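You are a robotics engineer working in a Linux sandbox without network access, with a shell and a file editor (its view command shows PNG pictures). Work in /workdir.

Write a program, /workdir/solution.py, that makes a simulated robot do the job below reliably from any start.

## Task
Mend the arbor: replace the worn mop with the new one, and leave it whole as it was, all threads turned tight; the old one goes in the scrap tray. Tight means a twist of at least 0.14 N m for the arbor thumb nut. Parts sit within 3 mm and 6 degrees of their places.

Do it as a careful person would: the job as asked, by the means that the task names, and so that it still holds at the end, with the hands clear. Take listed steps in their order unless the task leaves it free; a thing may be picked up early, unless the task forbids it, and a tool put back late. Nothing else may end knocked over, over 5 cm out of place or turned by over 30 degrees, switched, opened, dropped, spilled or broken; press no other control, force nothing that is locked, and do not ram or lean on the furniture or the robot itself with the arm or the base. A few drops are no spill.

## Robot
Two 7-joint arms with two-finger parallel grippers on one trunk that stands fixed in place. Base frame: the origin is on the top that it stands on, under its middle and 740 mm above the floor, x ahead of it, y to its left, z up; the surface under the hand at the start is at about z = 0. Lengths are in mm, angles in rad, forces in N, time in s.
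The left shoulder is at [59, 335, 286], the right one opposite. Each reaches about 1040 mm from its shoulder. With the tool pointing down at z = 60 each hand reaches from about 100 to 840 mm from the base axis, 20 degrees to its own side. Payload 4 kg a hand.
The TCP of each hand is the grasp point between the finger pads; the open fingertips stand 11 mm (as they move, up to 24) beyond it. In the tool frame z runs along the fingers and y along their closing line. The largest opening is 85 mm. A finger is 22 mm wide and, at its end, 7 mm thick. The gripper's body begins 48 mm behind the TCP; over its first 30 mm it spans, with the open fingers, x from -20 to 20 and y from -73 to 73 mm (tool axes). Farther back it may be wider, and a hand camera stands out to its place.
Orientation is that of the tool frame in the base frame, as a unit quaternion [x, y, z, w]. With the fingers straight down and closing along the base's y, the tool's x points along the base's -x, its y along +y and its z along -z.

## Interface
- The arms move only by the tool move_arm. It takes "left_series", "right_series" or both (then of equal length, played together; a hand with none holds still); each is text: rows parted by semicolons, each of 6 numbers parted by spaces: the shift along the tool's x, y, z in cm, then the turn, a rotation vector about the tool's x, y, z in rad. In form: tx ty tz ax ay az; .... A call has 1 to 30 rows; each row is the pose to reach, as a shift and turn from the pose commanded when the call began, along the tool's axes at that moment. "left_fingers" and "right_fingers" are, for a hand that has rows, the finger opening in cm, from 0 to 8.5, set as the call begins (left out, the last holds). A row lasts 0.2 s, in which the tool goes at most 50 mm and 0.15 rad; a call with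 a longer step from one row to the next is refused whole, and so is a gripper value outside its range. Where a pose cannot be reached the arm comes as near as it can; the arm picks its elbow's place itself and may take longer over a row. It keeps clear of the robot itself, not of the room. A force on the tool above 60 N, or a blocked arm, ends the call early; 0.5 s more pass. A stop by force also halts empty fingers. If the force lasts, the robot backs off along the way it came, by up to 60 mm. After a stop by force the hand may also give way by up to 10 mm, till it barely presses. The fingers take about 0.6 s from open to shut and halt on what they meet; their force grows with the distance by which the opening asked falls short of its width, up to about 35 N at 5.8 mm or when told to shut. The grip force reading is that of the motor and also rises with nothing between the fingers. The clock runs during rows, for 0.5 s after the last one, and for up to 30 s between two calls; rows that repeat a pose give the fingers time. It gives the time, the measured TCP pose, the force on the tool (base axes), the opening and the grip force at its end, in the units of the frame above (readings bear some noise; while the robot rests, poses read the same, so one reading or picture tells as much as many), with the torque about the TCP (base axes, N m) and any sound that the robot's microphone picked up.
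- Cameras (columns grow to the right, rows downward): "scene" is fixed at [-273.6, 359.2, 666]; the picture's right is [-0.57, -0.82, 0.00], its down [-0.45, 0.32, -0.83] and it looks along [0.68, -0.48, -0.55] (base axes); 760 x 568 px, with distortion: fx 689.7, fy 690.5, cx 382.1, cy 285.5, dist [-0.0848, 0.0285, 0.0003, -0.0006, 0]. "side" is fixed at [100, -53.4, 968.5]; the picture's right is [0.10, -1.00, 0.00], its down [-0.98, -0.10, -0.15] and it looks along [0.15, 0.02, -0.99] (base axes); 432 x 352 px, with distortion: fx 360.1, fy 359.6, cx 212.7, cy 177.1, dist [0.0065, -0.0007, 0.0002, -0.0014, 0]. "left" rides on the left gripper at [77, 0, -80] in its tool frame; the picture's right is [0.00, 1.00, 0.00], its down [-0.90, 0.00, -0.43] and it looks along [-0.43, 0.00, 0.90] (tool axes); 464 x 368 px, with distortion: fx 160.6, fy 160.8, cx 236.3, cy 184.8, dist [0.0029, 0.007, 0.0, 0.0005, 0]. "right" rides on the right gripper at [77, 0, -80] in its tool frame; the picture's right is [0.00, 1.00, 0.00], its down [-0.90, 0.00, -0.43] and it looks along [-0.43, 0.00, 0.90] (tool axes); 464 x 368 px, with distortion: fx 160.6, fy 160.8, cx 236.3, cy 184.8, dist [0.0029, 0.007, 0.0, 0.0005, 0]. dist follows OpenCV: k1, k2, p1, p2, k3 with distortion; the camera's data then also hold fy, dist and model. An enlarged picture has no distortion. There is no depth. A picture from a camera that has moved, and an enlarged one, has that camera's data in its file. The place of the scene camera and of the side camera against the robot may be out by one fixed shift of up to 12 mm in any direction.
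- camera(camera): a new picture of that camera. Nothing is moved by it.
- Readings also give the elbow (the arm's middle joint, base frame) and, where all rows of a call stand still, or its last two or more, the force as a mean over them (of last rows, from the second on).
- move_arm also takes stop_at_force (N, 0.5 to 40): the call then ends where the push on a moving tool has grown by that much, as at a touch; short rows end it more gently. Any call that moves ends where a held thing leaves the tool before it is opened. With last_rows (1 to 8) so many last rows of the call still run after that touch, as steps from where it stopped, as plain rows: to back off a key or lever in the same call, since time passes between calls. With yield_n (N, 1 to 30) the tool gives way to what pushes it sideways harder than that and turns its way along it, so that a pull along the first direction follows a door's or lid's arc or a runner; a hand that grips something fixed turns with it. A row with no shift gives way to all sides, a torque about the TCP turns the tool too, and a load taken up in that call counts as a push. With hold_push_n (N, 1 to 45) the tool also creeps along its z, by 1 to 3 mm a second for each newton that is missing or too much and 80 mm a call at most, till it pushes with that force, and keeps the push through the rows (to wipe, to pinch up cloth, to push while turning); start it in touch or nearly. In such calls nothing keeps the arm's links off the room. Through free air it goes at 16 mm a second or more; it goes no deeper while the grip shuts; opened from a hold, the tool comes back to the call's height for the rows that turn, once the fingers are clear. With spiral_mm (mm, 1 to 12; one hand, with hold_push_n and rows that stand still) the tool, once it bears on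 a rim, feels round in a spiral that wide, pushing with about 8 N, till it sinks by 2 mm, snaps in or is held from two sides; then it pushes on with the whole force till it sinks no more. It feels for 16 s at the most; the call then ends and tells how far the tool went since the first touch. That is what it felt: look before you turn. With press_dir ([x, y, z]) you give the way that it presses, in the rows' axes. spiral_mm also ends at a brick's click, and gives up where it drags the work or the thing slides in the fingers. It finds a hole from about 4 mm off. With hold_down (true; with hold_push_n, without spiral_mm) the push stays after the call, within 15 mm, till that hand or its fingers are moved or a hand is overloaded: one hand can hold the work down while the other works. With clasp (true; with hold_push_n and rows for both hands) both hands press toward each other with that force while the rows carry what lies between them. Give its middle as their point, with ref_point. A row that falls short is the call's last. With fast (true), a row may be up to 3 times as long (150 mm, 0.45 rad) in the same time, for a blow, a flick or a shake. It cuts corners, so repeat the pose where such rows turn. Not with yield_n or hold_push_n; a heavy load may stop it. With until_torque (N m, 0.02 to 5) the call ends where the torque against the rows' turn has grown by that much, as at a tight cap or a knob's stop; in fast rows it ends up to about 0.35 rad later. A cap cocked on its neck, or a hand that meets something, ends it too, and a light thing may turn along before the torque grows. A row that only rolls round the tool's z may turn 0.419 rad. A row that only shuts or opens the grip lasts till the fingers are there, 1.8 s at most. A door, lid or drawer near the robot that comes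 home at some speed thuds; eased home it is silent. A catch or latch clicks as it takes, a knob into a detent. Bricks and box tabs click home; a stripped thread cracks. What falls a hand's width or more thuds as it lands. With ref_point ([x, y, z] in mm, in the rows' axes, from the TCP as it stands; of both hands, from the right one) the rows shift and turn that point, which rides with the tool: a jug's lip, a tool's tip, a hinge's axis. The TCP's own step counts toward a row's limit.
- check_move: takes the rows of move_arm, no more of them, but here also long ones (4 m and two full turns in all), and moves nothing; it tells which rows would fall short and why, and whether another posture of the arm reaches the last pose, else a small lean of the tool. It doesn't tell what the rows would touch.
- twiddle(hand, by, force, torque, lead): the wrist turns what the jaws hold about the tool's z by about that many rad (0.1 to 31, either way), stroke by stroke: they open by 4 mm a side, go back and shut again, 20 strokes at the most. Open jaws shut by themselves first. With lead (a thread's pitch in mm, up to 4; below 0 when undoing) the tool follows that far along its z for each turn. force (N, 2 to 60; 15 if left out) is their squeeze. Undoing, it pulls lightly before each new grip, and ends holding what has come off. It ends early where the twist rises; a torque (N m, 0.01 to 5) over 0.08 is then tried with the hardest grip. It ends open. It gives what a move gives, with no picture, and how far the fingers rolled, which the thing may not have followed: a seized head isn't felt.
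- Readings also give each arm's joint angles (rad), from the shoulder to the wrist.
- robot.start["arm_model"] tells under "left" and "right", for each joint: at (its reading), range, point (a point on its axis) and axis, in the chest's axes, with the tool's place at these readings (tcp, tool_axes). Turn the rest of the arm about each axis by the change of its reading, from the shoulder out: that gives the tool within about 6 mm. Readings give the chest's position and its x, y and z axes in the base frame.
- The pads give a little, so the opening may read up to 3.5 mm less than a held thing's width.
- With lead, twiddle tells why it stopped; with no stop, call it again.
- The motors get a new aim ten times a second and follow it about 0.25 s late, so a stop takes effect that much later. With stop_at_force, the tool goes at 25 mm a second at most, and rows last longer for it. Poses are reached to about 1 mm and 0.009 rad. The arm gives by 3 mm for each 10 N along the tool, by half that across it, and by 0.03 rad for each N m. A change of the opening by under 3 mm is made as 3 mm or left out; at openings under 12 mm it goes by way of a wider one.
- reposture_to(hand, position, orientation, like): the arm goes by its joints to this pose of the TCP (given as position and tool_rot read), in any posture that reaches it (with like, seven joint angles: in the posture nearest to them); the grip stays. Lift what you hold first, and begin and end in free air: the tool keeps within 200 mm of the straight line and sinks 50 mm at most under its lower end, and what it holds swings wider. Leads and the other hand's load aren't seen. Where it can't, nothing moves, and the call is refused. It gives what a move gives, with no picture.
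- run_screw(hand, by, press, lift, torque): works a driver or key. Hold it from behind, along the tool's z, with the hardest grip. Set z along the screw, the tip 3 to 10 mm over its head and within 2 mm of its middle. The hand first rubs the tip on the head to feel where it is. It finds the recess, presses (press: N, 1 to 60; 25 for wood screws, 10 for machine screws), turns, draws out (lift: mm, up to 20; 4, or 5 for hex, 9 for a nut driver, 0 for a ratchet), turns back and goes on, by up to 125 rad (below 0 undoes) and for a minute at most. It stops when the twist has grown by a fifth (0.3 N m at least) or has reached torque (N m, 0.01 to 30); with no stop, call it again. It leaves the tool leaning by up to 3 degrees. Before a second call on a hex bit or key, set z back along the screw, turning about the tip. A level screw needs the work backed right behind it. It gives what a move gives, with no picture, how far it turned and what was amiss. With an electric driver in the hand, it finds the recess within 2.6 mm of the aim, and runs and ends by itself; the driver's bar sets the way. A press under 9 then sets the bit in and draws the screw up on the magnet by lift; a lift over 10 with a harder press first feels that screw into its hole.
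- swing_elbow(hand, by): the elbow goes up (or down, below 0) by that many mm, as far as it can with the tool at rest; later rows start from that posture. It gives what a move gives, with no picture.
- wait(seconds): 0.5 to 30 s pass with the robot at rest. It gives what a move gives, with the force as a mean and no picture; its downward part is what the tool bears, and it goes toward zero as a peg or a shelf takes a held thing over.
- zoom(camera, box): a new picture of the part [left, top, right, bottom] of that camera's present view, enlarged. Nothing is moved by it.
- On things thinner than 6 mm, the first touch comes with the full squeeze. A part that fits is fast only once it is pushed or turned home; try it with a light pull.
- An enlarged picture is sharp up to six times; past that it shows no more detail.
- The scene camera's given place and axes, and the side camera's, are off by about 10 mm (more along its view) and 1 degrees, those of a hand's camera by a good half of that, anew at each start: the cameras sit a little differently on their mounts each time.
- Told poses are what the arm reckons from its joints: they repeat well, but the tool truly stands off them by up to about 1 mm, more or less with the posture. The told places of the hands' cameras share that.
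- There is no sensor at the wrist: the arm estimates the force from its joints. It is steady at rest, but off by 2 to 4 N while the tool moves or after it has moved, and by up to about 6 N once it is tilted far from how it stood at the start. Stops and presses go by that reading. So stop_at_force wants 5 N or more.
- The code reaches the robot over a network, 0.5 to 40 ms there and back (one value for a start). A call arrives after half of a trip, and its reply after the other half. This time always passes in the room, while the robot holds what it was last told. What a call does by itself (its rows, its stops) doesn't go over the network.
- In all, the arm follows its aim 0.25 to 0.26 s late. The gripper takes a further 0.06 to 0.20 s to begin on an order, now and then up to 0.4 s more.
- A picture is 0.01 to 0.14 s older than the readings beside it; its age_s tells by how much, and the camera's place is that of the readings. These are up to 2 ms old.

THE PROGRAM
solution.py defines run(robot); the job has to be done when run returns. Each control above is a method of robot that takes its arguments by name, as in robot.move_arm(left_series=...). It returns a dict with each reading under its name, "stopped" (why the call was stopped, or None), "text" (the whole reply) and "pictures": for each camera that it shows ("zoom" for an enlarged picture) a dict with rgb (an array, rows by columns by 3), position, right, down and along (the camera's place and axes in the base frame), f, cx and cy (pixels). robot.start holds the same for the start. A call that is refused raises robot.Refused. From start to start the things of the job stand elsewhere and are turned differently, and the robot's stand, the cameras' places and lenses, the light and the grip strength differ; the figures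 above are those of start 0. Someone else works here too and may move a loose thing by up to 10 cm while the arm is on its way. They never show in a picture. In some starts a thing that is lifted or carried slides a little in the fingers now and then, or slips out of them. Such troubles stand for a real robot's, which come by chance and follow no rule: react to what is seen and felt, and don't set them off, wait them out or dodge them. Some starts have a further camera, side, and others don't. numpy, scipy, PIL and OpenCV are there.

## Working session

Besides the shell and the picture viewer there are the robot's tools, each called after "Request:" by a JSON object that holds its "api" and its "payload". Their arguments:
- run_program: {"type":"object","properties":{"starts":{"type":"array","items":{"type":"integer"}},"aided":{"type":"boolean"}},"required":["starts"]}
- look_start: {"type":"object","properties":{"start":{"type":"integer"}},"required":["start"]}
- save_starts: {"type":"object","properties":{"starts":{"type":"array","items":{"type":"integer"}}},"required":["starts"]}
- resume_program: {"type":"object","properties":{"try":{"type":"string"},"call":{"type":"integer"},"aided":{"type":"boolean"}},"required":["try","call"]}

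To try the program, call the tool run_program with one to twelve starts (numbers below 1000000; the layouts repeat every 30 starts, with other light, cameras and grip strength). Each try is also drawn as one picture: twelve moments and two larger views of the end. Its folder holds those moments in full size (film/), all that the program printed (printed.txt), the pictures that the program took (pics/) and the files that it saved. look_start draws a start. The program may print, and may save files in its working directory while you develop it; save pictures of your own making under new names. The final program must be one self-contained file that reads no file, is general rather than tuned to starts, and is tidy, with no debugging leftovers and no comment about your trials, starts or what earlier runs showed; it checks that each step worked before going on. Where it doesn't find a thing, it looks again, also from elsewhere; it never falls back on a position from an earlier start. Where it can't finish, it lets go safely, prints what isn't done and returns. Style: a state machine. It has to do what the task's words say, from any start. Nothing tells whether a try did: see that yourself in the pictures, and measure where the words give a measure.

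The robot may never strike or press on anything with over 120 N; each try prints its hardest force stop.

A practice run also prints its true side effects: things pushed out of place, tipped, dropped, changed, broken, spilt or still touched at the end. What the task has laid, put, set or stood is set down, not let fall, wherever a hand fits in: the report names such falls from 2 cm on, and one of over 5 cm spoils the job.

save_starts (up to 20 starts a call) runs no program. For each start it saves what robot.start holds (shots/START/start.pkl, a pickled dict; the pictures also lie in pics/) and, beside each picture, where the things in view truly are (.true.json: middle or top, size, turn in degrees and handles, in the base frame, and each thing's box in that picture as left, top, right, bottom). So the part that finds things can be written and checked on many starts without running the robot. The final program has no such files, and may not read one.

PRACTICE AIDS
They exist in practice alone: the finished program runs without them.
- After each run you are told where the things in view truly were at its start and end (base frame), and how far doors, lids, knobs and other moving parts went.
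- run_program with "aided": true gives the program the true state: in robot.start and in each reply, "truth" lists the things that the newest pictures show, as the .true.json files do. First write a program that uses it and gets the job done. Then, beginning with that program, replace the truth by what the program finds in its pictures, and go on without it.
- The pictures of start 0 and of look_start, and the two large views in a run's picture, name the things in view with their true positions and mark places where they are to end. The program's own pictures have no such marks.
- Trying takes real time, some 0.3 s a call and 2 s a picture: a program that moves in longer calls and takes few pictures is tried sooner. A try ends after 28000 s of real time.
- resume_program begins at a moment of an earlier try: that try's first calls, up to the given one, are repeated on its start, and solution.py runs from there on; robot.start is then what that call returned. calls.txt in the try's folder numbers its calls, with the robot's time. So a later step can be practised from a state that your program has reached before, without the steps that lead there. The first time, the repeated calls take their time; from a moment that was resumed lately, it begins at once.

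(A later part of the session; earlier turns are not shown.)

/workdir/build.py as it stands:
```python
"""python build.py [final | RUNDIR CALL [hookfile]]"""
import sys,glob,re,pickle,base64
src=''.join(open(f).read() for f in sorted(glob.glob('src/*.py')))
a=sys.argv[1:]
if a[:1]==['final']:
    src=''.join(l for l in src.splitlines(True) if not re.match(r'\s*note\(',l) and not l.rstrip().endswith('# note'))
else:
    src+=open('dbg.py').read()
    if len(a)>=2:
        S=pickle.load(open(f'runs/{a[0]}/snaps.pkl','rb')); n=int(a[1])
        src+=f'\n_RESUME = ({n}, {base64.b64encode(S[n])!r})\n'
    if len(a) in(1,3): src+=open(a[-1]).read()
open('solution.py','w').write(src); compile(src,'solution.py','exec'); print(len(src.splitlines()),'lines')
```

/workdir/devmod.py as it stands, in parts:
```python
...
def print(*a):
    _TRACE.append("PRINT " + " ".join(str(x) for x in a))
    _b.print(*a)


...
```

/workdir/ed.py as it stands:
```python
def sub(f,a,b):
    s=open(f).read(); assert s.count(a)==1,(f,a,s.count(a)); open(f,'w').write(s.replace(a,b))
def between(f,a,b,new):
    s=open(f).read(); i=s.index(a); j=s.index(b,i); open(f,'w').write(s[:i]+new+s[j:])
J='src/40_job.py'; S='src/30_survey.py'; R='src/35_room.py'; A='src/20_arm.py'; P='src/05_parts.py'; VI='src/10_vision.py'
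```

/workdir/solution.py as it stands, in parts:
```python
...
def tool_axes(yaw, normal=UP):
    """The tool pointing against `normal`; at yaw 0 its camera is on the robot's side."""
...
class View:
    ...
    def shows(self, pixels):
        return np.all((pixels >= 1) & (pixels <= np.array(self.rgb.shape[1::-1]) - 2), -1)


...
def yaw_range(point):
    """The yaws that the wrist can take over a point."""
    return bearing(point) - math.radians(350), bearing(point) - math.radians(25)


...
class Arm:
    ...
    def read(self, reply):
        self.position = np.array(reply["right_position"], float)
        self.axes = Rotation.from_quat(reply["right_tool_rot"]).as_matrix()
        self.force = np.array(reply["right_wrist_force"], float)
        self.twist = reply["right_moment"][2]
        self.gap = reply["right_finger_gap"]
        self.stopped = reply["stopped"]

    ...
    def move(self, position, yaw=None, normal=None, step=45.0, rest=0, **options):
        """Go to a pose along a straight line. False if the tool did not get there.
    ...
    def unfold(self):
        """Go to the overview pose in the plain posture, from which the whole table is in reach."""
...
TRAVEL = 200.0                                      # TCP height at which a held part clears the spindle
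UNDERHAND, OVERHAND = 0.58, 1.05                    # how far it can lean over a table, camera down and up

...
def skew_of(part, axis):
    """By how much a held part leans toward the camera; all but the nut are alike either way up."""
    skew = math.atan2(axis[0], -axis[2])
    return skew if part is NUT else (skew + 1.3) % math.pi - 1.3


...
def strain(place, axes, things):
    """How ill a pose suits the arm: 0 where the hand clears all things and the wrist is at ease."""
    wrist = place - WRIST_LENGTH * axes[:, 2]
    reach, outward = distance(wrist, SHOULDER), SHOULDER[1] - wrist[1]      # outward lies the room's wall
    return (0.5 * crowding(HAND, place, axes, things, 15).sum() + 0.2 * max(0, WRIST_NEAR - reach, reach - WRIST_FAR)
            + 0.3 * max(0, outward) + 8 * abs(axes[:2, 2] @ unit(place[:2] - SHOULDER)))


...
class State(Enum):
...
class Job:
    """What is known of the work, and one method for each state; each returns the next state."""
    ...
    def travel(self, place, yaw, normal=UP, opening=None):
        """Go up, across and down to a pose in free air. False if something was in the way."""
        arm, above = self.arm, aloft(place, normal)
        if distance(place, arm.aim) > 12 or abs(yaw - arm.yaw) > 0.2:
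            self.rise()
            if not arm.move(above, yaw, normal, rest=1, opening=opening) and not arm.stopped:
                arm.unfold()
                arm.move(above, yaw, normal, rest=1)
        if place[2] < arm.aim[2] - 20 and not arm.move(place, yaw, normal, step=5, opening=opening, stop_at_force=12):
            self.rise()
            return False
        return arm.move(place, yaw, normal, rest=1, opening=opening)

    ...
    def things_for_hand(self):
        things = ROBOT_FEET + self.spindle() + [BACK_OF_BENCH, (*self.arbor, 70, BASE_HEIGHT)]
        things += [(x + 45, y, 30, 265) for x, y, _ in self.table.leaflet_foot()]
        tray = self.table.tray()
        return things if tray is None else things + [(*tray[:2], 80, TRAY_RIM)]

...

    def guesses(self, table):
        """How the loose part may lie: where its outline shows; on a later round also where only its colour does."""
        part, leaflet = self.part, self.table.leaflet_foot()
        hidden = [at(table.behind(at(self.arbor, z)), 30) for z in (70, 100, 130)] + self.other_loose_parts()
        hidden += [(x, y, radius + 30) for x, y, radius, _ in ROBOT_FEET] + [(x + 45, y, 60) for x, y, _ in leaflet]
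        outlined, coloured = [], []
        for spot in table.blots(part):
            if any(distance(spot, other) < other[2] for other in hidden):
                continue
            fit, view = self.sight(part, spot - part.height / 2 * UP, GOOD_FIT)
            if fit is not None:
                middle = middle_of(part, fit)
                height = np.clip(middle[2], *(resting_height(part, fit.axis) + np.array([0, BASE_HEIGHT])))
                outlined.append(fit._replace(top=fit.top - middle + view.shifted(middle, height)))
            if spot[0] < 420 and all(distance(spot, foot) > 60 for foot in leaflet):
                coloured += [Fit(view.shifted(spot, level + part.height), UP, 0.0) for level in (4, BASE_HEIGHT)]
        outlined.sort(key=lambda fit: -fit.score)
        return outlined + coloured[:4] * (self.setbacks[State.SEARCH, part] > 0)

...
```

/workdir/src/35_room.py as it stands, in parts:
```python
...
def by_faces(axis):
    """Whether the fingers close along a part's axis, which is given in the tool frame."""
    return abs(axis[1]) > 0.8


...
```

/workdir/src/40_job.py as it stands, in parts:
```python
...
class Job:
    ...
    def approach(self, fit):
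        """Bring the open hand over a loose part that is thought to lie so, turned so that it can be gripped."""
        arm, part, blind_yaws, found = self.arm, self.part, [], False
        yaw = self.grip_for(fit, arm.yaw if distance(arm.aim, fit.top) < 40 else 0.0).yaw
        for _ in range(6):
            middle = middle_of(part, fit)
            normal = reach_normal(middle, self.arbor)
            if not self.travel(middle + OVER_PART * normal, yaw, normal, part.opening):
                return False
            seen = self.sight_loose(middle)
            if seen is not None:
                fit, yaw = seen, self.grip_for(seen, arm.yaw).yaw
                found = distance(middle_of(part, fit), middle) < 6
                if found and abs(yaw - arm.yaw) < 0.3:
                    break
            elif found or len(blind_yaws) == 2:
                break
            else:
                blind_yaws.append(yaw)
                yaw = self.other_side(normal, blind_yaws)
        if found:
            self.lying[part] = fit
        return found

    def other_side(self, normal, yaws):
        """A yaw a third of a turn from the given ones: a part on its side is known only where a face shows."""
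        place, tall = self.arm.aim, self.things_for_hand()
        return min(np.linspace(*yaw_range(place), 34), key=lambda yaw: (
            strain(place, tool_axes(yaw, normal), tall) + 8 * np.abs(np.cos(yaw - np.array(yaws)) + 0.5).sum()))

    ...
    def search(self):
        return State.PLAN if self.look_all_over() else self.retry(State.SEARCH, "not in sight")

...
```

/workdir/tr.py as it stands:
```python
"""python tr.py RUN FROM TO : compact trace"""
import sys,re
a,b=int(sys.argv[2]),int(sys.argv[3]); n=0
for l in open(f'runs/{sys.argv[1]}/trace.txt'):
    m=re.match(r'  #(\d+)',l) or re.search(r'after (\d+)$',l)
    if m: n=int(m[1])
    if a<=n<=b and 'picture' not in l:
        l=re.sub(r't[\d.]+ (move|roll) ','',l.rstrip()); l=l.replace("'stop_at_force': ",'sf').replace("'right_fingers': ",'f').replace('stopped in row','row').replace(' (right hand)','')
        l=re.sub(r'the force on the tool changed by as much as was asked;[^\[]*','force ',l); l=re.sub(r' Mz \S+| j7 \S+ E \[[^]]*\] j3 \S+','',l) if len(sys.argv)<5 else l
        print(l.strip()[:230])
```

Request:
{"api": "run_program", "payload": {"starts": [1,2,3,4,5,6], "aided": true}}

```text
start 1: the program ran to its end; ended at 3359 s after 1564 calls; force stops 0; side effects: none; picture: runs/053_start1/film.png
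truly, at the start (base frame, mm): polishing arbor middle [329.0, 33.0, 70.0], turned -110.0 degrees; felt wheel middle [329.0, 33.0, 72.0], turned -110.0 degrees; new mop middle [348.0, 184.0, 7.0], turned 29.0 degrees; arbor flange middle [329.0, 33.0, 108.0], turned -110.0 degrees; arbor collar middle [329.0, 33.0, 120.0], turned -110.0 degrees; arbor thumb nut middle [329.0, 33.0, 136.0], turned -110.0 degrees; worn mop middle [329.0, 33.0, 97.0], turned -110.0 degrees; scrap top [264.0, -138.0, 4.0], turned -103.0 degrees; arbor leaflet middle [546.0, -17.0, 133.0], turned -96.0 degrees; scrap tray middle [264.0, -138.0, 14.0], turned -103.0 degrees; mop peg board middle [235.0, 274.0, 10.0], turned -86.0 degrees
truly, at the end (base frame, mm): polishing arbor middle [329.0, 33.0, 70.0], turned -110.0 degrees; felt wheel middle [328.0, 34.0, 72.0], turned -110.0 degrees; new mop middle [348.0, 184.0, 7.0], turned 29.0 degrees; arbor flange middle [328.0, 34.0, 108.0], turned -117.0 degrees; arbor collar middle [437.0, -619.0, 9.0], turned 136.0 degrees; arbor thumb nut middle [217.0, 54.0, 7.0], turned -108.0 degrees; worn mop middle [328.0, 34.0, 97.0], turned -117.0 degrees; scrap top [265.0, -138.0, 4.0], turned -103.0 degrees; duster middle [268.0, 549.0, 21.0], its own corners [[304.0, 573.0, 1.0], [247.0, 632.0, 1.0], [288.0, 640.0, 30.0], [219.0, 469.0, 1.0]], 19% lying open; arbor leaflet middle [546.0, -17.0, 133.0], turned -96.0 degrees; scrap tray middle [265.0, -138.0, 14.0], turned -103.0 degrees; mop peg board middle [235.0, 274.0, 10.0], turned -86.0 degrees
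thumb nut: laid down to stand it upright
thumb nut: the fingers did not get round it
thumb nut: laid down to stand it upright
thumb nut: laid down to stand it upright
RECOVERED thumb nut side scrap tray in 79 calls
collar: laid down to stand it upright
collar: the fingers did not get round it
collar: laid down to stand it upright
collar: laid down to stand it upright
collar: not where it was
collar: laid down to stand it upright
RECOVERED collar side scrap tray in 150 calls
collar: laid down to stand it upright
collar: not in sight
collar: not in sight
collar: not in sight
collar: not in sight
Not done: the new mop is not on the arbor; the collar is not on the arbor; the thumb nut is not on the arbor; the worn mop is not in the scrap tray; the thumb nut has not been turned tight.

start 2: the program ran to its end; ended at 1476 s after 705 calls; force stops 0; side effects: none; picture: runs/053_start2/film.png
truly, at the start (base frame, mm): polishing arbor middle [199.0, -67.0, 70.0], turned -73.0 degrees; felt wheel middle [199.0, -67.0, 72.0], turned -73.0 degrees; new mop middle [349.0, 147.0, 16.0], turned 134.0 degrees; arbor flange middle [199.0, -67.0, 108.0], turned -73.0 degrees; arbor collar middle [199.0, -67.0, 120.0], turned -73.0 degrees; arbor thumb nut middle [199.0, -67.0, 136.0], turned -73.0 degrees; worn mop middle [199.0, -67.0, 97.0], turned -73.0 degrees; scrap top [316.0, -221.0, 4.0], turned -89.0 degrees; scrap tray middle [316.0, -221.0, 14.0], turned -89.0 degrees; arbor leaflet middle [598.0, -41.0, 133.0], turned -86.0 degrees; mop peg board middle [266.0, 163.0, 10.0], turned -89.0 degrees; stamping block middle [650.0, -570.0, 15.0], turned -82.0 degrees
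truly, at the end (base frame, mm): polishing arbor middle [199.0, -67.0, 70.0], turned -73.0 degrees; felt wheel middle [199.0, -67.0, 72.0], turned -73.0 degrees; new mop middle [349.0, 147.0, 16.0], turned 134.0 degrees; arbor flange middle [199.0, -67.0, 108.0], turned -73.0 degrees; arbor collar middle [264.0, -152.0, 9.0], turned -179.0 degrees; arbor thumb nut middle [313.0, -29.0, 7.0], turned -76.0 degrees; worn mop middle [199.0, -67.0, 97.0], turned -73.0 degrees; scrap top [315.0, -225.0, 4.0], turned -89.0 degrees; mop peg board middle [266.0, 163.0, 10.0], turned -89.0 degrees; duster middle [320.0, 450.0, 20.0], its own corners [[354.0, 473.0, 1.0], [298.0, 534.0, 1.0], [337.0, 543.0, 25.0], [269.0, 369.0, 2.0]], 19% lying open; arbor leaflet middle [598.0, -41.0, 133.0], turned -86.0 degrees; scrap tray middle [315.0, -225.0, 14.0], turned -89.0 degrees
thumb nut: laid down to stand it upright
thumb nut: not in sight
thumb nut: the fingers did not get round it
thumb nut: it slipped out
thumb nut: the fingers did not get round it
thumb nut: laid down to stand it upright
thumb nut: laid down to stand it upright
RECOVERED thumb nut side scrap tray in 237 calls
thumb nut: it slipped out
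collar: laid down to stand it upright
collar: not where it was
collar: not where it was
collar: not where it was
collar: not where it was
Not done: the new mop is not on the arbor; the collar is not on the arbor; the thumb nut is not on the arbor; the worn mop is not in the scrap tray; the thumb nut has not been turned tight.

start 3: the program ran to its end; ended at 1437 s after 712 calls; force stops 0; side effects: none; picture: runs/053_start3/film.png
truly, at the start (base frame, mm): polishing arbor middle [178.0, 76.0, 70.0], turned -104.0 degrees; felt wheel middle [178.0, 76.0, 72.0], turned -104.0 degrees; new mop middle [248.0, 250.0, 17.0], turned 50.0 degrees; arbor flange middle [178.0, 76.0, 108.0], turned -104.0 degrees; arbor collar middle [178.0, 76.0, 120.0], turned -104.0 degrees; arbor thumb nut middle [178.0, 76.0, 136.0], turned -104.0 degrees; worn mop middle [178.0, 76.0, 97.0], turned -104.0 degrees; scrap top [261.0, -92.0, 4.0], turned -82.0 degrees; arbor leaflet middle [533.0, 51.0, 133.0], turned -88.0 degrees; scrap tray middle [261.0, -92.0, 14.0], turned -82.0 degrees; mop peg board middle [240.0, 310.0, 10.0], turned -90.0 degrees
truly, at the end (base frame, mm): polishing arbor middle [178.0, 76.0, 70.0], turned -104.0 degrees; arbor flange middle [178.0, 76.0, 62.0], turned -104.0 degrees; felt wheel middle [178.0, 76.0, 72.0], turned -104.0 degrees; new mop middle [248.0, 250.0, 17.0], turned 50.0 degrees; arbor flange middle [114.0, 192.0, 4.0], turned -142.0 degrees; arbor collar middle [305.0, 108.0, 8.0], turned 111.0 degrees; arbor thumb nut middle [294.0, 42.0, 7.0], turned 1.0 degrees; worn mop middle [178.0, 76.0, 97.0], turned -104.0 degrees; scrap top [261.0, -92.0, 4.0], turned -82.0 degrees; mop peg board middle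 [240.0, 310.0, 10.0], turned -90.0 degrees; duster middle [268.0, 600.0, 23.0], its own corners [[304.0, 623.0, 1.0], [247.0, 682.0, 1.0], [290.0, 688.0, 28.0], [219.0, 519.0, 1.0]], 18% lying open; scrap tray middle [261.0, -92.0, 14.0], turned -82.0 degrees; arbor leaflet middle [533.0, 51.0, 133.0], turned -88.0 degrees
thumb nut: laid down to stand it upright
thumb nut: laid down to stand it upright
thumb nut: laid down to stand it upright
RECOVERED thumb nut side scrap tray in 65 calls
collar: laid down to stand it upright
collar: laid down to stand it upright
collar: laid down to stand it upright
RECOVERED collar side scrap tray in 63 calls
collar: laid down to stand it upright
collar: laid down to stand it upright
collar: laid down to stand it upright
RECOVERED collar side scrap tray in 109 calls
RECOVERED collar stand scrap tray in 39 calls
flange: laid down to stand it upright
flange: laid down to stand it upright
flange: laid down to stand it upright
RECOVERED flange side scrap tray in 66 calls

start 4: the program ran to its end; ended at 1506 s after 744 calls; force stops 0; side effects: none; picture: runs/053_start4/film.png
truly, at the start (base frame, mm): polishing arbor middle [220.0, 61.0, 70.0], turned -91.0 degrees; felt wheel middle [220.0, 61.0, 72.0], turned -91.0 degrees; new mop middle [298.0, 247.0, 17.0], turned 78.0 degrees; arbor flange middle [220.0, 61.0, 108.0], turned -91.0 degrees; arbor collar middle [220.0, 61.0, 120.0], turned -91.0 degrees; arbor thumb nut middle [220.0, 61.0, 136.0], turned -91.0 degrees; worn mop middle [220.0, 61.0, 97.0], turned -91.0 degrees; scrap top [267.0, -143.0, 4.0], turned -99.0 degrees; arbor leaflet middle [533.0, 63.0, 133.0], turned -101.0 degrees; scrap tray middle [267.0, -143.0, 14.0], turned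 -99.0 degrees; copper wire spool middle [625.0, 675.0, 24.0], turned 90.0 degrees; duster middle [268.0, 600.0, 23.0], its own corners [[304.0, 623.0, 1.0], [247.0, 682.0, 1.0], [290.0, 688.0, 28.0], [219.0, 519.0, 1.0]], 18% lying open; mop peg board middle [240.0, 310.0, 10.0], turned -90.0 degrees; brass wire spool middle [610.0, 760.0, 24.0], turned 90.0 degrees
truly, at the end (base frame, mm): polishing arbor middle [220.0, 61.0, 70.0], turned -91.0 degrees; felt wheel middle [220.0, 61.0, 72.0], turned -91.0 degrees; new mop middle [298.0, 247.0, 17.0], turned 78.0 degrees; arbor flange middle [324.0, -13.0, 4.0], turned 179.0 degrees; arbor collar middle [330.0, 120.0, 8.0], turned -109.0 degrees; arbor thumb nut middle [336.0, 53.0, 7.0], turned 135.0 degrees; worn mop middle [219.0, 61.0, 97.0], turned -91.0 degrees; scrap top [266.0, -143.0, 4.0], turned -100.0 degrees; scrap tray middle [266.0, -143.0, 14.0], turned -100.0 degrees; arbor leaflet middle [533.0, 63.0, 133.0], turned -101.0 degrees; duster middle [268.0, 600.0, 23.0], its own corners [[304.0, 623.0, 1.0], [247.0, 682.0, 1.0], [290.0, 688.0, 28.0], [219.0, 519.0, 1.0]], 18% lying open; mop peg board middle [240.0, 310.0, 10.0], turned -90.0 degrees
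thumb nut: laid down to stand it upright
thumb nut: laid down to stand it upright
thumb nut: laid down to stand it upright
RECOVERED thumb nut side scrap tray in 66 calls
collar: laid down to stand it upright
collar: laid down to stand it upright
collar: the fingers did not get round it
collar: not where it was
collar: laid down to stand it upright
RECOVERED collar side scrap tray in 103 calls
collar: laid down to stand it upright
collar: not in sight
collar: laid down to stand it upright
RECOVERED collar face scrap tray in 93 calls
RECOVERED collar stand scrap tray in 36 calls
flange: laid down to stand it upright
flange: laid down to stand it upright
flange: laid down to stand it upright
RECOVERED flange side scrap tray in 65 calls

start 5: the program ran to its end; ended at 1215 s after 630 calls; force stops 0; side effects: none; picture: runs/053_start5/film.png
truly, at the start (base frame, mm): polishing arbor middle [264.0, 17.0, 70.0], turned -78.0 degrees; felt wheel middle [264.0, 17.0, 72.0], turned -78.0 degrees; new mop middle [423.0, 179.0, 7.0], turned 38.0 degrees; arbor flange middle [264.0, 17.0, 108.0], turned -78.0 degrees; arbor collar middle [264.0, 17.0, 120.0], turned -78.0 degrees; arbor thumb nut middle [264.0, 17.0, 136.0], turned -78.0 degrees; worn mop middle [264.0, 17.0, 97.0], turned -78.0 degrees; scrap top [310.0, -150.0, 4.0], turned -90.0 degrees; arbor leaflet middle [612.0, 56.0, 133.0], turned -91.0 degrees; scrap tray middle [310.0, -150.0, 14.0], turned -90.0 degrees; mop peg board middle [241.0, 297.0, 10.0], turned -100.0 degrees
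truly, at the end (base frame, mm): polishing arbor middle [265.0, 17.0, 70.0], turned -78.0 degrees; felt wheel middle [264.0, 16.0, 72.0], turned -78.0 degrees; new mop middle [423.0, 179.0, 7.0], turned 38.0 degrees; arbor flange middle [264.0, 16.0, 108.0], turned -77.0 degrees; arbor collar middle [140.0, -281.0, 9.0], turned 85.0 degrees; arbor thumb nut middle [384.0, 5.0, 7.0], turned -29.0 degrees; worn mop middle [264.0, 16.0, 97.0], turned -77.0 degrees; scrap top [312.0, -153.0, 4.0], turned -92.0 degrees; duster middle [318.0, 550.0, 21.0], its own corners [[354.0, 573.0, 1.0], [297.0, 632.0, 1.0], [338.0, 640.0, 29.0], [269.0, 469.0, 1.0]], 18% lying open; scrap tray middle [312.0, -153.0, 14.0], turned -92.0 degrees; arbor leaflet middle [612.0, 56.0, 133.0], turned -91.0 degrees; mop peg board middle [241.0, 297.0, 10.0], turned -100.0 degrees
thumb nut: it slipped out
RECOVERED collar stand scrap tray in 75 calls
collar: laid down to stand it upright
collar: not in sight
collar: the fingers did not get round it
collar: laid down to stand it upright
collar: it slipped out
collar: the fingers did not get round it
collar: the fingers did not get round it
collar: the fingers did not get round it
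Not done: the new mop is not on the arbor; the collar is not on the arbor; the thumb nut is not on the arbor; the worn mop is not in the scrap tray; the thumb nut has not been turned tight.

start 6: the program ran to its end; ended at 392 s after 189 calls; force stops 0; side effects: none; picture: runs/053_start6/film.png
truly, at the start (base frame, mm): polishing arbor middle [246.0, -4.0, 70.0], turned -94.0 degrees; felt wheel middle [246.0, -4.0, 72.0], turned -94.0 degrees; new mop middle [335.0, 183.0, 12.0], turned 96.0 degrees; arbor flange middle [246.0, -4.0, 108.0], turned -94.0 degrees; arbor collar middle [246.0, -4.0, 120.0], turned -94.0 degrees; arbor thumb nut middle [246.0, -4.0, 136.0], turned -94.0 degrees; worn mop middle [246.0, -4.0, 97.0], turned -94.0 degrees; scrap top [265.0, -163.0, 4.0], turned -86.0 degrees; arbor leaflet middle [572.0, -88.0, 133.0], turned -90.0 degrees; scrap tray middle [265.0, -163.0, 14.0], turned -86.0 degrees; mop peg board middle [232.0, 233.0, 10.0], turned -89.0 degrees
truly, at the end (base frame, mm): polishing arbor middle [246.0, -4.0, 70.0], turned -94.0 degrees; felt wheel middle [246.0, -4.0, 72.0], turned -94.0 degrees; new mop middle [335.0, 183.0, 12.0], turned 96.0 degrees; arbor flange middle [246.0, -4.0, 108.0], turned -94.0 degrees; arbor collar middle [246.0, -4.0, 120.0], turned -94.0 degrees; arbor thumb nut middle [366.0, 2.0, 15.0], turned -168.0 degrees; worn mop middle [246.0, -4.0, 97.0], turned -94.0 degrees; scrap top [265.0, -163.0, 4.0], turned -86.0 degrees; duster middle [268.0, 500.0, 23.0], its own corners [[304.0, 523.0, 1.0], [247.0, 582.0, 1.0], [290.0, 588.0, 28.0], [219.0, 419.0, 1.0]], 18% lying open; scrap tray middle [265.0, -163.0, 14.0], turned -86.0 degrees; arbor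 leaflet middle [572.0, -88.0, 133.0], turned -90.0 degrees; mop peg board middle [232.0, 233.0, 10.0], turned -89.0 degrees
thumb nut: there is no room to stand it up
thumb nut: there is no room to stand it up
thumb nut: there is no room to stand it up
thumb nut: there is no room to stand it up
Not done: the new mop is not on the arbor; the thumb nut is not on the arbor; the worn mop is not in the scrap tray; the thumb nut has not been turned tight.
```

```bash
cd /workdir && cp final_v4.py solution.py; for s in 1 2 3 4 5 6; do echo "== $s"; grep -E "^(PRINT SETUP|CRASH|MOVED (scrap|polish))" runs/053_start$s/trace.txt | cut -c1-130; done
```

```text
== 1
PRINT SETUP thumb nut side at scrap tray [ 337.87 -154.54    0.  ]
PRINT SETUP collar side at scrap tray [ 331.48 -160.02    0.  ]
PRINT SETUP collar face at scrap tray [ 323.79 -188.77    0.  ]
== 2
PRINT SETUP thumb nut side at scrap tray [ 359.91 -300.95    0.  ]
PRINT SETUP collar face at scrap tray [ 263.64 -152.19    0.  ]
== 3
PRINT SETUP thumb nut side at scrap tray [180.61 -63.92   0.  ]
PRINT SETUP collar side at scrap tray [187.37 -76.12   0.  ]
PRINT SETUP collar side at scrap tray [ 337.73 -129.98    0.  ]
PRINT SETUP collar stand at scrap tray [187.56 -77.45   0.  ]
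PRINT SETUP flange side at scrap tray [338.   -88.74   0.  ]
== 4
PRINT SETUP thumb nut side at scrap tray [ 194.4  -117.47    0.  ]
PRINT SETUP collar side at scrap tray [313.96 -73.79   0.  ]
PRINT SETUP collar face at scrap tray [ 283.88 -220.29    0.  ]
PRINT SETUP collar stand at scrap tray [ 334.03 -171.71    0.  ]
PRINT SETUP flange side at scrap tray [ 337.92 -176.82    0.  ]
== 5
PRINT SETUP collar stand at scrap tray [ 334.94 -225.7     0.  ]
PRINT SETUP collar side at scrap tray [ 311.67 -225.7     0.  ]
MOVED scrap tray [310.0, -150.0, 14.0] -90.0 -> [312.0, -154.0, 14.0] -92.0
== 6
PRINT SETUP failed thumb nut
```

```bash
cd /workdir && cmp solution.py final_v4.py && echo "solution.py = v4"; echo == 6; grep -E "NOTE stand|STOP|PRINT" runs/053_start6/trace.txt | tail -14 | cut -c1-330; echo == 2; sed -n '/PRINT SETUP collar face/,$p' runs/053_start2/trace.txt | grep -E "STATE|NOTE sight|PRINT|STOP|move.*lean.*gap 38" | grep -v "stop_at_force': 12" | cut -c1-150 | tail -32
```

```text
solution.py = v4
== 6
    NOTE stand (20.38 2679 -4.75) [ 390. -348.    0.] ([ 9.09 -0.   27.52] [ 0.55 -0.    0.84] 1.00) 2.56
  #143 t279.7 move {'stop_at_force': 12} [392.8, -324.3, 102.4] yaw 85.9 lean 58.8 F [-0.5, -0.6, -0.4] Mz 0.36 gap 29.1 29.0 j7 -1.079 E [131, 65, 160] j3 1.848 STOP stopped in row 5 (right hand): the arm was blocked (forearm on something outside); the commanded pose is now t ['the right forearm leant on something, up to 67 N',
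PRINT thumb nut: there is no room to stand it up
    NOTE stand (19.47 2459 -4.75) [ 378. -366.    0.] ([ 9.09 -0.   27.52] [ 0.55 -0.    0.84] 1.00) 2.56
  #153 t305.1 move {'stop_at_force': 12} [381.1, -341.9, 97.5] yaw 86.3 lean 58.5 F [-0.3, -2.0, -1.1] Mz 0.28 gap 28.8 28.9 j7 -1.052 E [128, 67, 164] j3 1.812 STOP stopped in row 6 (right hand): the arm was blocked (forearm on something outside); the commanded pose is now t ['the right forearm leant on something, up to 68 N', 
PRINT thumb nut: there is no room to stand it up
    NOTE stand (19.84 2936 -4.75) [ 396. -366.    0.] ([ 9.09 -0.   27.52] [ 0.55 -0.    0.84] 1.00) 2.56
  #163 t330.6 move {'stop_at_force': 12} [398.4, -342.8, 96.2] yaw 86.2 lean 59.1 F [-1.5, -2.0, 0.4] Mz 0.38 gap 28.8 29.2 j7 -1.082 E [142, 66, 167] j3 1.798 STOP stopped in row 6 (right hand): the arm was blocked (forearm on something outside); the commanded pose is now t ['the right forearm leant on something, up to 68 N', '
PRINT thumb nut: there is no room to stand it up
    NOTE stand (19.47 2452 -4.75) [ 378. -366.    0.] ([ 9.09 -0.   27.52] [ 0.55 -0.    0.84] 1.00) 2.56
  #173 t356.1 move {'stop_at_force': 12} [380.4, -342.1, 89.7] yaw 85.6 lean 58.5 F [-2.4, -0.8, -1.1] Mz 0.57 gap 28.8 28.8 j7 -1.094 E [125, 69, 170] j3 1.768 STOP stopped in row 8 (right hand): the arm was blocked (forearm on something outside); the commanded pose is now t ['the right forearm leant on something, up to 84 N', 
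PRINT thumb nut: there is no room to stand it up
  #184 t383.3 move {'stop_at_force': 5} [370.6, -26.7, 21.7] yaw -78.0 lean 60.5 F [-3.1, -1.4, -0.8] Mz -0.38 gap 28.8 28.8 j7 3.061 E [433, -409, 465] j3 -0.405 STOP stopped in row 19 (right hand): the force on the tool changed by as much as was asked; the commanded pose now  ['hardest press of base, trunk or arm so far: 83 N'
PRINT Not done: the new mop is not on the arbor; the thumb nut is not on the arbor; the worn mop is not in the scrap tray; the thumb nut has not been turned tight.
== 2
    NOTE sight collar [ 265.02 -150.43   12.81] None
  #674 t1405.1 move  [265.7, -151.5, 199.7] yaw 83.4 lean 0.2 F [0.3, -1.0, -1.1] Mz -0.13 gap 38.3 0.1 j7 -2.351 E [76, -308, 706] j3 0.469   
  #675 t1408.4 move {'right_fingers': 3.8} [265.2, -150.7, 199.8] yaw 180.0 lean 0.2 F [-0.1, -1.8, 0.5] Mz -0.14 gap 38.3 0.2 j7 -0.681 E [79, -310, 
  #677 t1415.0 move {'right_fingers': 3.8} [265.5, -150.6, 74.8] yaw 179.9 lean 0.2 F [-0.8, -2.3, 0.5] Mz -0.05 gap 38.3 0.1 j7 -0.445 E [161, -207, 
    NOTE sight collar [ 265.02 -150.43   12.81] None
  #679 t1417.0 move  [264.7, -151.2, 200.2] yaw 179.9 lean 0.4 F [-1.8, -1.9, 0.2] Mz -0.07 gap 38.3 0.1 j7 -0.682 E [77, -312, 706] j3 0.36   
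  #680 t1421.3 move {'right_fingers': 3.8} [265.2, -150.7, 199.7] yaw -42.3 lean 0.2 F [-0.4, -1.2, 0.6] Mz 0.03 gap 38.3 0.0 j7 1.702 E [81, -313, 70
  #682 t1427.9 move {'right_fingers': 3.8} [265.5, -150.6, 74.7] yaw -42.5 lean 0.3 F [-1.1, -0.6, -0.2] Mz -0.01 gap 38.3 0.0 j7 1.864 E [167, -214, 
    NOTE sight collar [ 265.02 -150.43   12.81] ([ 263.57 -143.45   10.79] [-0.03  1.    0.01] 0.68)
  #684 t1429.8 move  [264.8, -150.6, 200.2] yaw -42.5 lean 0.3 F [-0.4, -0.4, 0.1] Mz -0.14 gap 38.3 0.1 j7 1.705 E [79, -314, 706] j3 0.22   
  #685 t1433.5 move {'right_fingers': 3.8} [264.7, -151.0, 199.9] yaw -164.8 lean 0.1 F [0.6, -0.1, 0.7] Mz -0.23 gap 38.3 0.0 j7 -0.426 E [79, -312, 
  #686 t1437.0 move {'right_fingers': 3.8} [264.1, -151.9, 200.1] yaw 88.1 lean 0.2 F [-0.3, -0.9, 0.3] Mz -0.03 gap 38.3 0.1 j7 -2.288 E [77, -314, 7
  #688 t1443.6 move {'right_fingers': 3.8} [264.1, -151.5, 72.2] yaw 88.2 lean 0.2 F [-1.6, -2.5, 0.7] Mz -0.1 gap 38.3 0.1 j7 -2.079 E [166, -211, 67
    NOTE sight collar [ 264.05 -151.67   10.07] None
STATE LOCATE collar after 689
  #690 t1445.3 move {'right_fingers': 3.8} [264.1, -151.6, 72.1] yaw 88.2 lean 0.2 F [-1.8, -2.6, 0.7] Mz -0.09 gap 38.3 0.1 j7 -2.079 E [166, -211, 6
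    NOTE sight collar [ 264.05 -151.67   10.07] None
  #692 t1447.3 move  [263.7, -152.2, 200.5] yaw 88.2 lean 0.5 F [-0.4, -1.1, 0.1] Mz -0.08 gap 38.3 0.1 j7 -2.286 E [76, -315, 706] j3 0.316   
  #693 t1450.4 move {'right_fingers': 3.8} [264.0, -152.1, 199.4] yaw -179.9 lean 0.0 F [-0.2, -0.8, -0.2] Mz -0.12 gap 38.3 0.1 j7 -0.693 E [80, -314
  #695 t1457.0 move {'right_fingers': 3.8} [263.8, -151.5, 72.3] yaw -180.0 lean 0.0 F [0.1, -1.0, 0.5] Mz -0.1 gap 38.3 0.0 j7 -0.525 E [170, -214, 6
    NOTE sight collar [ 264.05 -151.67   10.07] None
  #697 t1458.8 move  [263.4, -152.3, 200.6] yaw 179.9 lean 0.3 F [-0.5, -1.2, -0.8] Mz -0.08 gap 38.3 0.2 j7 -0.691 E [78, -315, 706] j3 0.241   
  #698 t1461.7 move {'right_fingers': 3.8} [263.7, -151.8, 199.8] yaw -87.7 lean 0.2 F [-0.3, -1.4, 0.0] Mz -0.07 gap 38.3 0.1 j7 0.904 E [80, -316, 7
  #699 t1464.6 move {'right_fingers': 3.8} [263.8, -151.5, 200.0] yaw -2.9 lean 0.1 F [0.0, -1.0, 0.0] Mz -0.16 gap 38.3 0.1 j7 2.381 E [82, -317, 706
  #701 t1471.2 move {'right_fingers': 3.8} [264.4, -151.1, 72.2] yaw -3.0 lean 0.1 F [-0.5, -2.5, 0.7] Mz 0.03 gap 38.3 0.0 j7 2.435 E [180, -226, 675
    NOTE sight collar [ 264.05 -151.67   10.07] None
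PRINT collar: not where it was
STATE GIVE_UP collar after 702
  #703 t1473.0 move  [263.6, -151.8, 199.8] yaw -3.0 lean 0.2 F [0.1, -1.4, -0.5] Mz -0.21 gap 38.3 0.1 j7 2.382 E [82, -317, 706] j3 0.038   
  #704 t1474.7 move  [300.1, 30.1, 300.1] yaw -0.3 lean 0.1 F [0.1, -2.0, 0.1] Mz -0.1 gap 38.3 0.1 j7 2.154 E [136, -227, 687] j3 -0.005   
  #705 t1475.6 move  [300.2, 30.1, 300.1] yaw -0.3 lean 0.1 F [0.1, -1.8, 0.0] Mz -0.11 gap 38.3 0.1 j7 2.154 E [136, -227, 687] j3 -0.005   
PRINT Not done: the new mop is not on the arbor; the collar is not on the arbor; the thumb nut is not on the arbor; the worn mop is not in the scrap t
```

```bash
cd /workdir && echo == 1; sed -n '/PRINT SETUP collar face/,$p' runs/053_start1/trace.txt | grep -E "MOVED|STOP" | cut -c1-200 | head -5; grep -B9 "PRINT SETUP collar face" runs/053_start1/trace.txt | sed -E 's/ Mz [^ ]+| j7 [^ ]+ E \[[^]]*\] j3 [^ ]+//g' | cut -c1-260; echo == 5; sed -n '/PRINT SETUP collar side/,$p' runs/053_start5/trace.txt | grep -E "STATE|STOP|PRINT|NOTE grip|NOTE stand|MOVED" | sed -E 's/ Mz [^ ]+| j7 [^ ]+ E \[[^]]*\] j3 [^ ]+//g' | cut -c1-290 | head -40
```

```text
== 1
  #1194 t2527.7 move {'stop_at_force': 12, 'right_fingers': 3.8} [390.0, 37.7, 80.4] yaw -46.7 lean 0.1 F [2.3, -4.7, 2.8] Mz 0.28 gap 38.0 0.0 j7 1.091 E [316, -193, 590] j3 -0.532 STOP stopped in ro
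MOVED arbor collar [385.0, -505.0, 11.0] -> [437.0, -619.0, 9.0] tilt 90
  #498 t1002.8 move {'stop_at_force': 12} [339.1, -219.3, 126.5] yaw 154.5 lean 0.3 F [3.8, -1.5, 2.5] gap 0.0 30.2   
  #499 t1006.3 move {'stop_at_force': 12} [332.6, -190.6, 59.0] yaw 167.1 lean 0.2 F [2.7, -2.3, 3.3] gap 0.0 29.5   
  #500 t1007.2 move  [332.5, -190.5, 59.0] yaw 167.1 lean 0.3 F [3.3, -2.4, 2.9] gap 0.0 29.4   
  #501 t1009.7 move {'stop_at_force': 8} [332.3, -191.1, 30.7] yaw 167.1 lean 0.2 F [4.7, -1.9, 2.4] gap 0.0 29.4   
  #502 t1011.0 move  [328.7, -189.7, 30.8] yaw 167.1 lean 0.3 F [3.5, -4.0, 2.0] gap 0.0 29.8   
  #503 t1012.6 move {'stop_at_force': 5} [328.7, -189.7, 26.6] yaw 167.1 lean 0.3 F [4.3, -2.2, 2.5] gap 0.0 29.5   
  #504 t1013.5 grip {'right_fingers': 2.84} [328.7, -189.7, 26.5] yaw 167.1 lean 0.3 F [4.4, -2.0, 2.4] gap 28.8 0.0   
  #505 t1015.4 move  [328.8, -190.3, 75.9] yaw 167.1 lean 0.2 F [1.3, -2.2, -1.6] gap 28.8 0.1   
PRINT SETUP collar face at scrap tray [ 323.79 -188.77    0.  ]
== 5
PRINT SETUP collar side at scrap tray [ 311.67 -225.7     0.  ]
STATE SEARCH collar after 271
PRINT collar: not in sight
  #505 t972.3 move {'stop_at_force': 12, 'right_fingers': 3.8} [308.5, 34.6, 117.6] yaw -32.1 lean 30.3 F [-0.9, 0.3, -1.7] gap 38.4 0.1 STOP stopped in row 19 (right hand): the force on the tool changed by as much as was asked; the commanded pose now   
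  #513 t993.3 move {'stop_at_force': 12, 'right_fingers': 3.8} [300.0, 58.8, 111.3] yaw 111.6 lean 30.0 F [-0.8, 1.1, 1.1] gap 38.4 1.0 STOP stopped in row 21 (right hand): the force on the tool changed by as much as was asked; the commanded pose now   
STATE LOCATE collar after 537
STATE GRASP collar after 542
MOVED scrap tray [310.0, -150.0, 14.0] -90.0 -> [312.0, -154.0, 14.0] -92.0
    NOTE grip [ 0.33  0.   19.18] [ 1.   -0.03 -0.  ] 21.60
PRINT collar: the fingers did not get round it
STATE LOCATE collar after 549
STATE GRASP collar after 551
    NOTE grip [ 7.88  0.   18.88] [ 0.    1.   -0.01] 16.10
STATE LIFT collar after 559
    NOTE stand (8.60 1387 -4.25) [ 162. -102.    0.] ([ 7.88  8.   18.88] [ 0.  1. -0.] 1.00) 0.00
STATE STAND_UP collar after 561
  #566 t1105.8 move {'stop_at_force': 5} [158.2, -94.9, 29.0] yaw 116.7 lean 0.3 F [-0.9, 0.8, 1.4] gap 16.1 31.3 STOP stopped in row 18 (right hand): the force on the tool changed by as much as was asked; the commanded pose now   [('col', [162.0, -102.0, 9.0], -63.0, 90)]
PRINT collar: laid down to stand it upright
STATE LOCATE collar after 569
STATE GRASP collar after 573
    NOTE grip [ 0.27 -0.   18.97] [ 1.    0.01 -0.  ] 18.50
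STATE LIFT collar after 578
    NOTE stand (22.29 2647 -5.00) [ 300. -420.    0.] ([ 8.27  0.   18.94] [ 1.  0. -0.] 1.00) 1.57
STATE STAND_UP collar after 580
MOVED arbor collar [161.0, -102.0, 181.0] -> [139.0, -284.0, 10.0] tilt 90
  #581 t1132.6 move  [256.8, -302.9, 199.7] yaw 126.5 lean 40.5 F [0.4, 1.6, -1.4] gap 0.0 22.8 STOP stopped in row 14 (right hand): the held thing left the tool; the commanded pose is now the measured one ['heard: thud'] 
STATE LOST collar after 581
MOVED arbor collar [139.0, -284.0, 10.0] -> [140.0, -280.0, 9.0] tilt 90
PRINT collar: it slipped out
STATE SEARCH collar after 585
STATE LOCATE collar after 601
STATE GRASP collar after 603
  #606 t1177.0 move {'stop_at_force': 7} [148.7, -274.1, 31.3] yaw 168.0 lean 26.7 F [0.6, 1.5, 1.4] gap 37.9 0.1 STOP stopped in row 6 (right hand): the force on the tool changed by as much as was asked; the commanded pose now l  [('col', [140.0, -280.0, 9.0], 85.0, 90)]
PRINT collar: the fingers did not get round it
STATE LOCATE collar after 608
STATE GRASP collar after 610
  #613 t1185.4 move {'stop_at_force': 7} [148.7, -274.4, 31.3] yaw 168.2 lean 26.7 F [-0.8, 1.4, -0.5] gap 37.9 0.0 STOP stopped in row 6 (right hand): the force on the tool changed by as much as was asked; the commanded pose now l  [('col', [140.0, -280.0, 9.0], 85.0, 90)]
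PRINT collar: the fingers did not get round it
STATE LOCATE collar after 615
STATE GRASP collar after 620
```

```bash
cd /workdir && cat > t40.py <<'E'
import glob,re,math
rows=[]
for f in sorted(glob.glob('runs/0*/trace.txt')):
    if int(f[5:8])<28: continue
    for l in open(f):
        m=re.search(r"'stop_at_force': 5\} \[([-\d.]+), ([-\d.]+), ([-\d.]+)\] yaw ([-\d.]+) lean ([\d.]+).* j7 (\S+) E \[(-?\d+), (-?\d+), (-?\d+)\] j3 (\S+)",l)
        if m and float(m[5])>25: rows.append((f[5:-10],*map(float,m.groups())))
rows.sort(key=lambda r:r[9])
print(len(rows))
for r in rows[:34]: print('%-13s xy %4d %4d yaw %4d lean %2d j7 %5.2f elbow %4d %4d %4d j3 %5.2f'%(r[0],r[1],r[2],*r[4:]))
import numpy as np
print(np.histogram([r[9] for r in rows],[0,200,250,300,350,400,500,900]))
E
python t40.py; grep -l "leant on" runs/0*/trace.txt | tr '\n' ' '; echo; python tr.py 053_start6 139 144 full | sed -E 's/ F \[[^]]*\] Mz \S+//' | cut -c1-170
```

```text
57
052_start1    xy  367 -344 yaw   88 lean 60 j7 -1.26 elbow   98   68  154 j3  1.53
052_start1    xy  379 -343 yaw   87 lean 60 j7 -1.30 elbow  110   71  168 j3  1.51
052_start3    xy  369 -263 yaw  102 lean 60 j7 -1.58 elbow   27   89  274 j3  1.26
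052_start1    xy  378 -344 yaw   87 lean 60 j7 -1.66 elbow  144   82  296 j3  1.19
053_start1    xy  372 -344 yaw   88 lean 60 j7 -1.68 elbow  141   83  300 j3  1.17
052_start3    xy  378 -337 yaw   87 lean 60 j7 -1.78 elbow  152   79  321 j3  1.11
053_start5    xy  311 -403 yaw   73 lean 60 j7 -1.80 elbow  208   61  329 j3  1.07
053_start3    xy  319 -337 yaw   87 lean 60 j7 -1.98 elbow  126   78  366 j3  0.96
052_start3    xy  337 -273 yaw  102 lean 60 j7 -2.03 elbow   57   81  375 j3  0.93
053_start3    xy  331 -338 yaw   87 lean 60 j7 -2.03 elbow  145   72  375 j3  0.93
034_start309  xy  335 -433 yaw   73 lean 60 j7 -2.06 elbow  275   18  383 j3  0.91
053_start1    xy  361 -343 yaw   88 lean 60 j7 -2.09 elbow  181   61  385 j3  0.90
052_start4    xy  330 -344 yaw   88 lean 60 j7 -2.08 elbow  156   67  387 j3  0.89
053_start2    xy  394  -56 yaw  130 lean 60 j7 -2.13 elbow    0   74  388 j3  0.84
053_start4    xy  337 -344 yaw   87 lean 60 j7 -2.10 elbow  164   65  388 j3  0.88
034_start303  xy  315 -277 yaw  102 lean 60 j7 -2.12 elbow   51   77  392 j3  0.87
052_start2    xy  393  -61 yaw  130 lean 60 j7 -2.14 elbow    0   73  392 j3  0.83
034_start309  xy  336 -410 yaw   73 lean 60 j7 -2.13 elbow  268   20  393 j3  0.87
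034_start309  xy  304 -410 yaw   73 lean 60 j7 -2.16 elbow  251   27  399 j3  0.84
028_start16   xy  350 -272 yaw  101 lean 59 j7 -2.13 elbow   87   74  402 j3  0.86
053_start4    xy  331 -342 yaw   88 lean 60 j7 -2.20 elbow  171   59  404 j3  0.82
052_start1    xy  367 -343 yaw   87 lean 60 j7 -2.22 elbow  203   47  407 j3  0.81
028_start10   xy  336 -416 yaw   73 lean 60 j7 -2.23 elbow  281    6  410 j3  0.80
036_start305  xy  403 -356 yaw   88 lean 60 j7 -2.25 elbow  240   29  411 j3  0.79
053_start3    xy  348 -269 yaw  102 lean 60 j7 -2.25 elbow  100   70  412 j3  0.79
053_start1    xy  360 -343 yaw   87 lean 60 j7 -2.25 elbow  202   45  414 j3  0.79
036_start318  xy  203  -39 yaw  -42 lean 59 j7  2.34 elbow  447 -432  417 j3 -0.77
029_start109  xy  361 -343 yaw   87 lean 60 j7 -2.29 elbow  211   40  419 j3  0.76
029_start109  xy  324 -344 yaw   88 lean 59 j7 -2.29 elbow  184   48  423 j3  0.75
053_start1    xy  378 -343 yaw   87 lean 60 j7 -2.33 elbow  227   31  423 j3  0.73
052_start1    xy  372 -356 yaw   88 lean 60 j7 -2.36 elbow  234   27  427 j3  0.71
036_start305  xy  336 -344 yaw   88 lean 59 j7 -2.37 elbow  200   40  429 j3  0.71
053_start3    xy  339 -271 yaw  102 lean 60 j7 -2.39 elbow  114   61  433 j3  0.69
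036_start311  xy  374  145 yaw  173 lean 59 j7 -2.48 elbow  -15   54  440 j3  0.50
(array([ 2,  0,  2,  3, 12, 38,  0]), array([  0, 200, 250, 300, 350, 400, 500, 900]))
runs/020_start4/trace.txt runs/053_start6/trace.txt 
#139  [380.3, -431.1, 200.3] yaw -109.5 lean 33.3 gap 29.1 29.0 j7 1.4 E [210, -137, 629] j3 1.178   [('nut', [378.0, -439.0, 179.0], 89.0, 180)]
NOTE stand (20.38 2679 -4.75) [ 390. -348.    0.] ([ 9.09 -0.   27.52] [ 0.55 -0.    0.84] 1.00) 2.56
STATE STAND_UP thumb nut after 139
#140  [386.4, -376.0, 199.3] yaw 167.5 lean 47.0 gap 29.1 29.4 j7 0.199 E [175, 41, 449] j3 1.639   [('nut', [389.0, -393.0, 185.0], 25.0, 122)]
#141  [390.9, -326.2, 199.7] yaw 88.4 lean 60.2 gap 29.1 28.7 j7 -0.958 E [147, 78, 226] j3 1.991   [('nut', [391.0, -347.0, 193.0], 8.0, 87)]
#142 {sf12} [390.9, -326.1, 115.0] yaw 87.7 lean 60.3 gap 29.1 29.1 j7 -1.054 E [131, 66, 160] j3 1.869   [('nut', [391.0, -347.0, 109.0], 8.0, 87)]
#143 {sf12} [392.8, -324.3, 102.4] yaw 85.9 lean 58.8 gap 29.1 29.0 j7 -1.079 E [131, 65, 160] j3 1.848 STOP row 5: the arm was blocked (forearm on something outside); th
#144  [392.7, -324.1, 201.0] yaw 86.1 lean 59.0 gap 29.1 28.8 j7 -0.972 E [148, 78, 233] j3 1.998  ['the right forearm leant on something, up to 5 N', 'hardest press of b
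```

```bash
cd /workdir && python - <<'E'
from ed import *
sub(A,'''        self.force = np.array(reply["right_wrist_force"], float)
''','''        self.elbow_height = reply["right_elbow"][2]
''')
sub(R,'''UNDERHAND, OVERHAND =''','''LOW_ELBOW = 400.0                                   # under this the forearm may meet the arbor as the hand goes down
UNDERHAND, OVERHAND =''')
sub(J,'''            if not arm.move(above, yaw, normal, rest=1, opening=opening) and not arm.stopped:
                arm.unfold()
                arm.move(above, yaw, normal, rest=1)
''','''            arrived = arm.move(above, yaw, normal, rest=1, opening=opening)
            if not (arrived or arm.stopped) or arm.elbow_height < LOW_ELBOW:
                arm.unfold()
                arm.move(above, yaw, normal, rest=1)
            if arm.elbow_height < LOW_ELBOW:
                return False
''')
sub(J,"yaw = self.other_side(normal, blind_yaws)","yaw = self.other_side(fit.axis, normal, blind_yaws)")
between(J,'    def other_side(','    def guesses(','''    def other_side(self, axis, normal, yaws):
        """A yaw a third of a turn from the given ones: a part on its side is known only where a face shows."""
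        place, tall = self.arm.aim, self.things_for_hand()

        def cost(yaw):
            axes = tool_axes(yaw, normal)
            return (strain(place, axes, tall) + 8 * np.abs(np.cos(yaw - np.array(yaws)) + 0.5).sum()
                    - 6 * abs(axis @ axes[:, 0]))

        return min(np.linspace(*yaw_range(place), 34), key=cost)

''')
E
grep -n "\.force\b" src/*.py
python - <<'E'
import glob,re
lo=[]
for f in sorted(glob.glob('/workdir/runs/0*/trace.txt')):
    if int(f.split('/')[3][:3])<28: continue
    for l in open(f):
        m=re.search(r"\[([-\d.]+), ([-\d.]+), ([-\d.]+)\] yaw ([-\d.]+) lean ([\d.]+).* E \[(-?\d+), (-?\d+), (-?\d+)\]",l)
        if m and float(m[3])>190 and float(m[8])<440: lo.append((float(m[8]),float(m[5]),f.split('/')[3],m[1],m[2]))
print(len(lo),'aloft poses with elbow<440; with lean<35:',sorted(x for x in lo if x[1]<35)[:12])
E
sed -n '/PRINT SETUP collar face/,$p' runs/053_start2/trace.txt | grep STATE | head -4
python build.py 053_start6 139 && cat >> solution.py <<'E'
_plain_plan = Job.plan
Job.plan = lambda self: State.DONE if self.holding and self.taken_square and abs(skew_of(self.part, self.hold.axis)) < 0.07 and not by_faces(self.hold.axis) else _plain_plan(self)
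E
```

```text
18 aloft poses with elbow<440; with lean<35: []
STATE SEARCH collar after 465
STATE LOCATE collar after 494
STATE SEARCH collar after 507
STATE LOCATE collar after 607
1630 lines
```

Request:
{"api": "resume_program", "payload": {"try": "053_start6", "call": 139, "aided": true}}

```text
start 6: the program ran to its end; ended at 336 s after 26 calls; force stops 0; side effects: pa collar is still touched; picture: runs/054_start6/film.png
truly, at the start (base frame, mm): polishing arbor middle [246.0, -4.0, 70.0], turned -94.0 degrees; felt wheel middle [246.0, -4.0, 72.0], turned -94.0 degrees; new mop middle [335.0, 183.0, 12.0], turned 96.0 degrees; arbor flange middle [246.0, -4.0, 108.0], turned -94.0 degrees; arbor collar middle [246.0, -4.0, 120.0], turned -94.0 degrees; arbor thumb nut middle [246.0, -4.0, 136.0], turned -94.0 degrees; worn mop middle [246.0, -4.0, 97.0], turned -94.0 degrees; scrap top [265.0, -163.0, 4.0], turned -86.0 degrees; arbor leaflet middle [572.0, -88.0, 133.0], turned -90.0 degrees; scrap tray middle [265.0, -163.0, 14.0], turned -86.0 degrees; mop peg board middle [232.0, 233.0, 10.0], turned -89.0 degrees
truly, at the end (base frame, mm): polishing arbor middle [246.0, -4.0, 70.0], turned -94.0 degrees; felt wheel middle [246.0, -4.0, 72.0], turned -94.0 degrees; new mop middle [335.0, 183.0, 12.0], turned 96.0 degrees; arbor flange middle [246.0, -4.0, 108.0], turned -94.0 degrees; arbor collar middle [247.0, -4.0, 180.0], turned -94.0 degrees; arbor thumb nut middle [392.0, -354.0, 15.0], turned -2.0 degrees; worn mop middle [246.0, -4.0, 97.0], turned -94.0 degrees; scrap top [265.0, -163.0, 4.0], turned -86.0 degrees; scrap tray middle [265.0, -163.0, 14.0], turned -86.0 degrees; mop peg board middle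 [232.0, 233.0, 10.0], turned -89.0 degrees; duster middle [268.0, 500.0, 23.0], its own corners [[304.0, 523.0, 1.0], [247.0, 582.0, 1.0], [290.0, 588.0, 28.0], [219.0, 419.0, 1.0]], 18% lying open; arbor leaflet middle [572.0, -88.0, 133.0], turned -90.0 degrees
thumb nut: laid down to stand it upright
```

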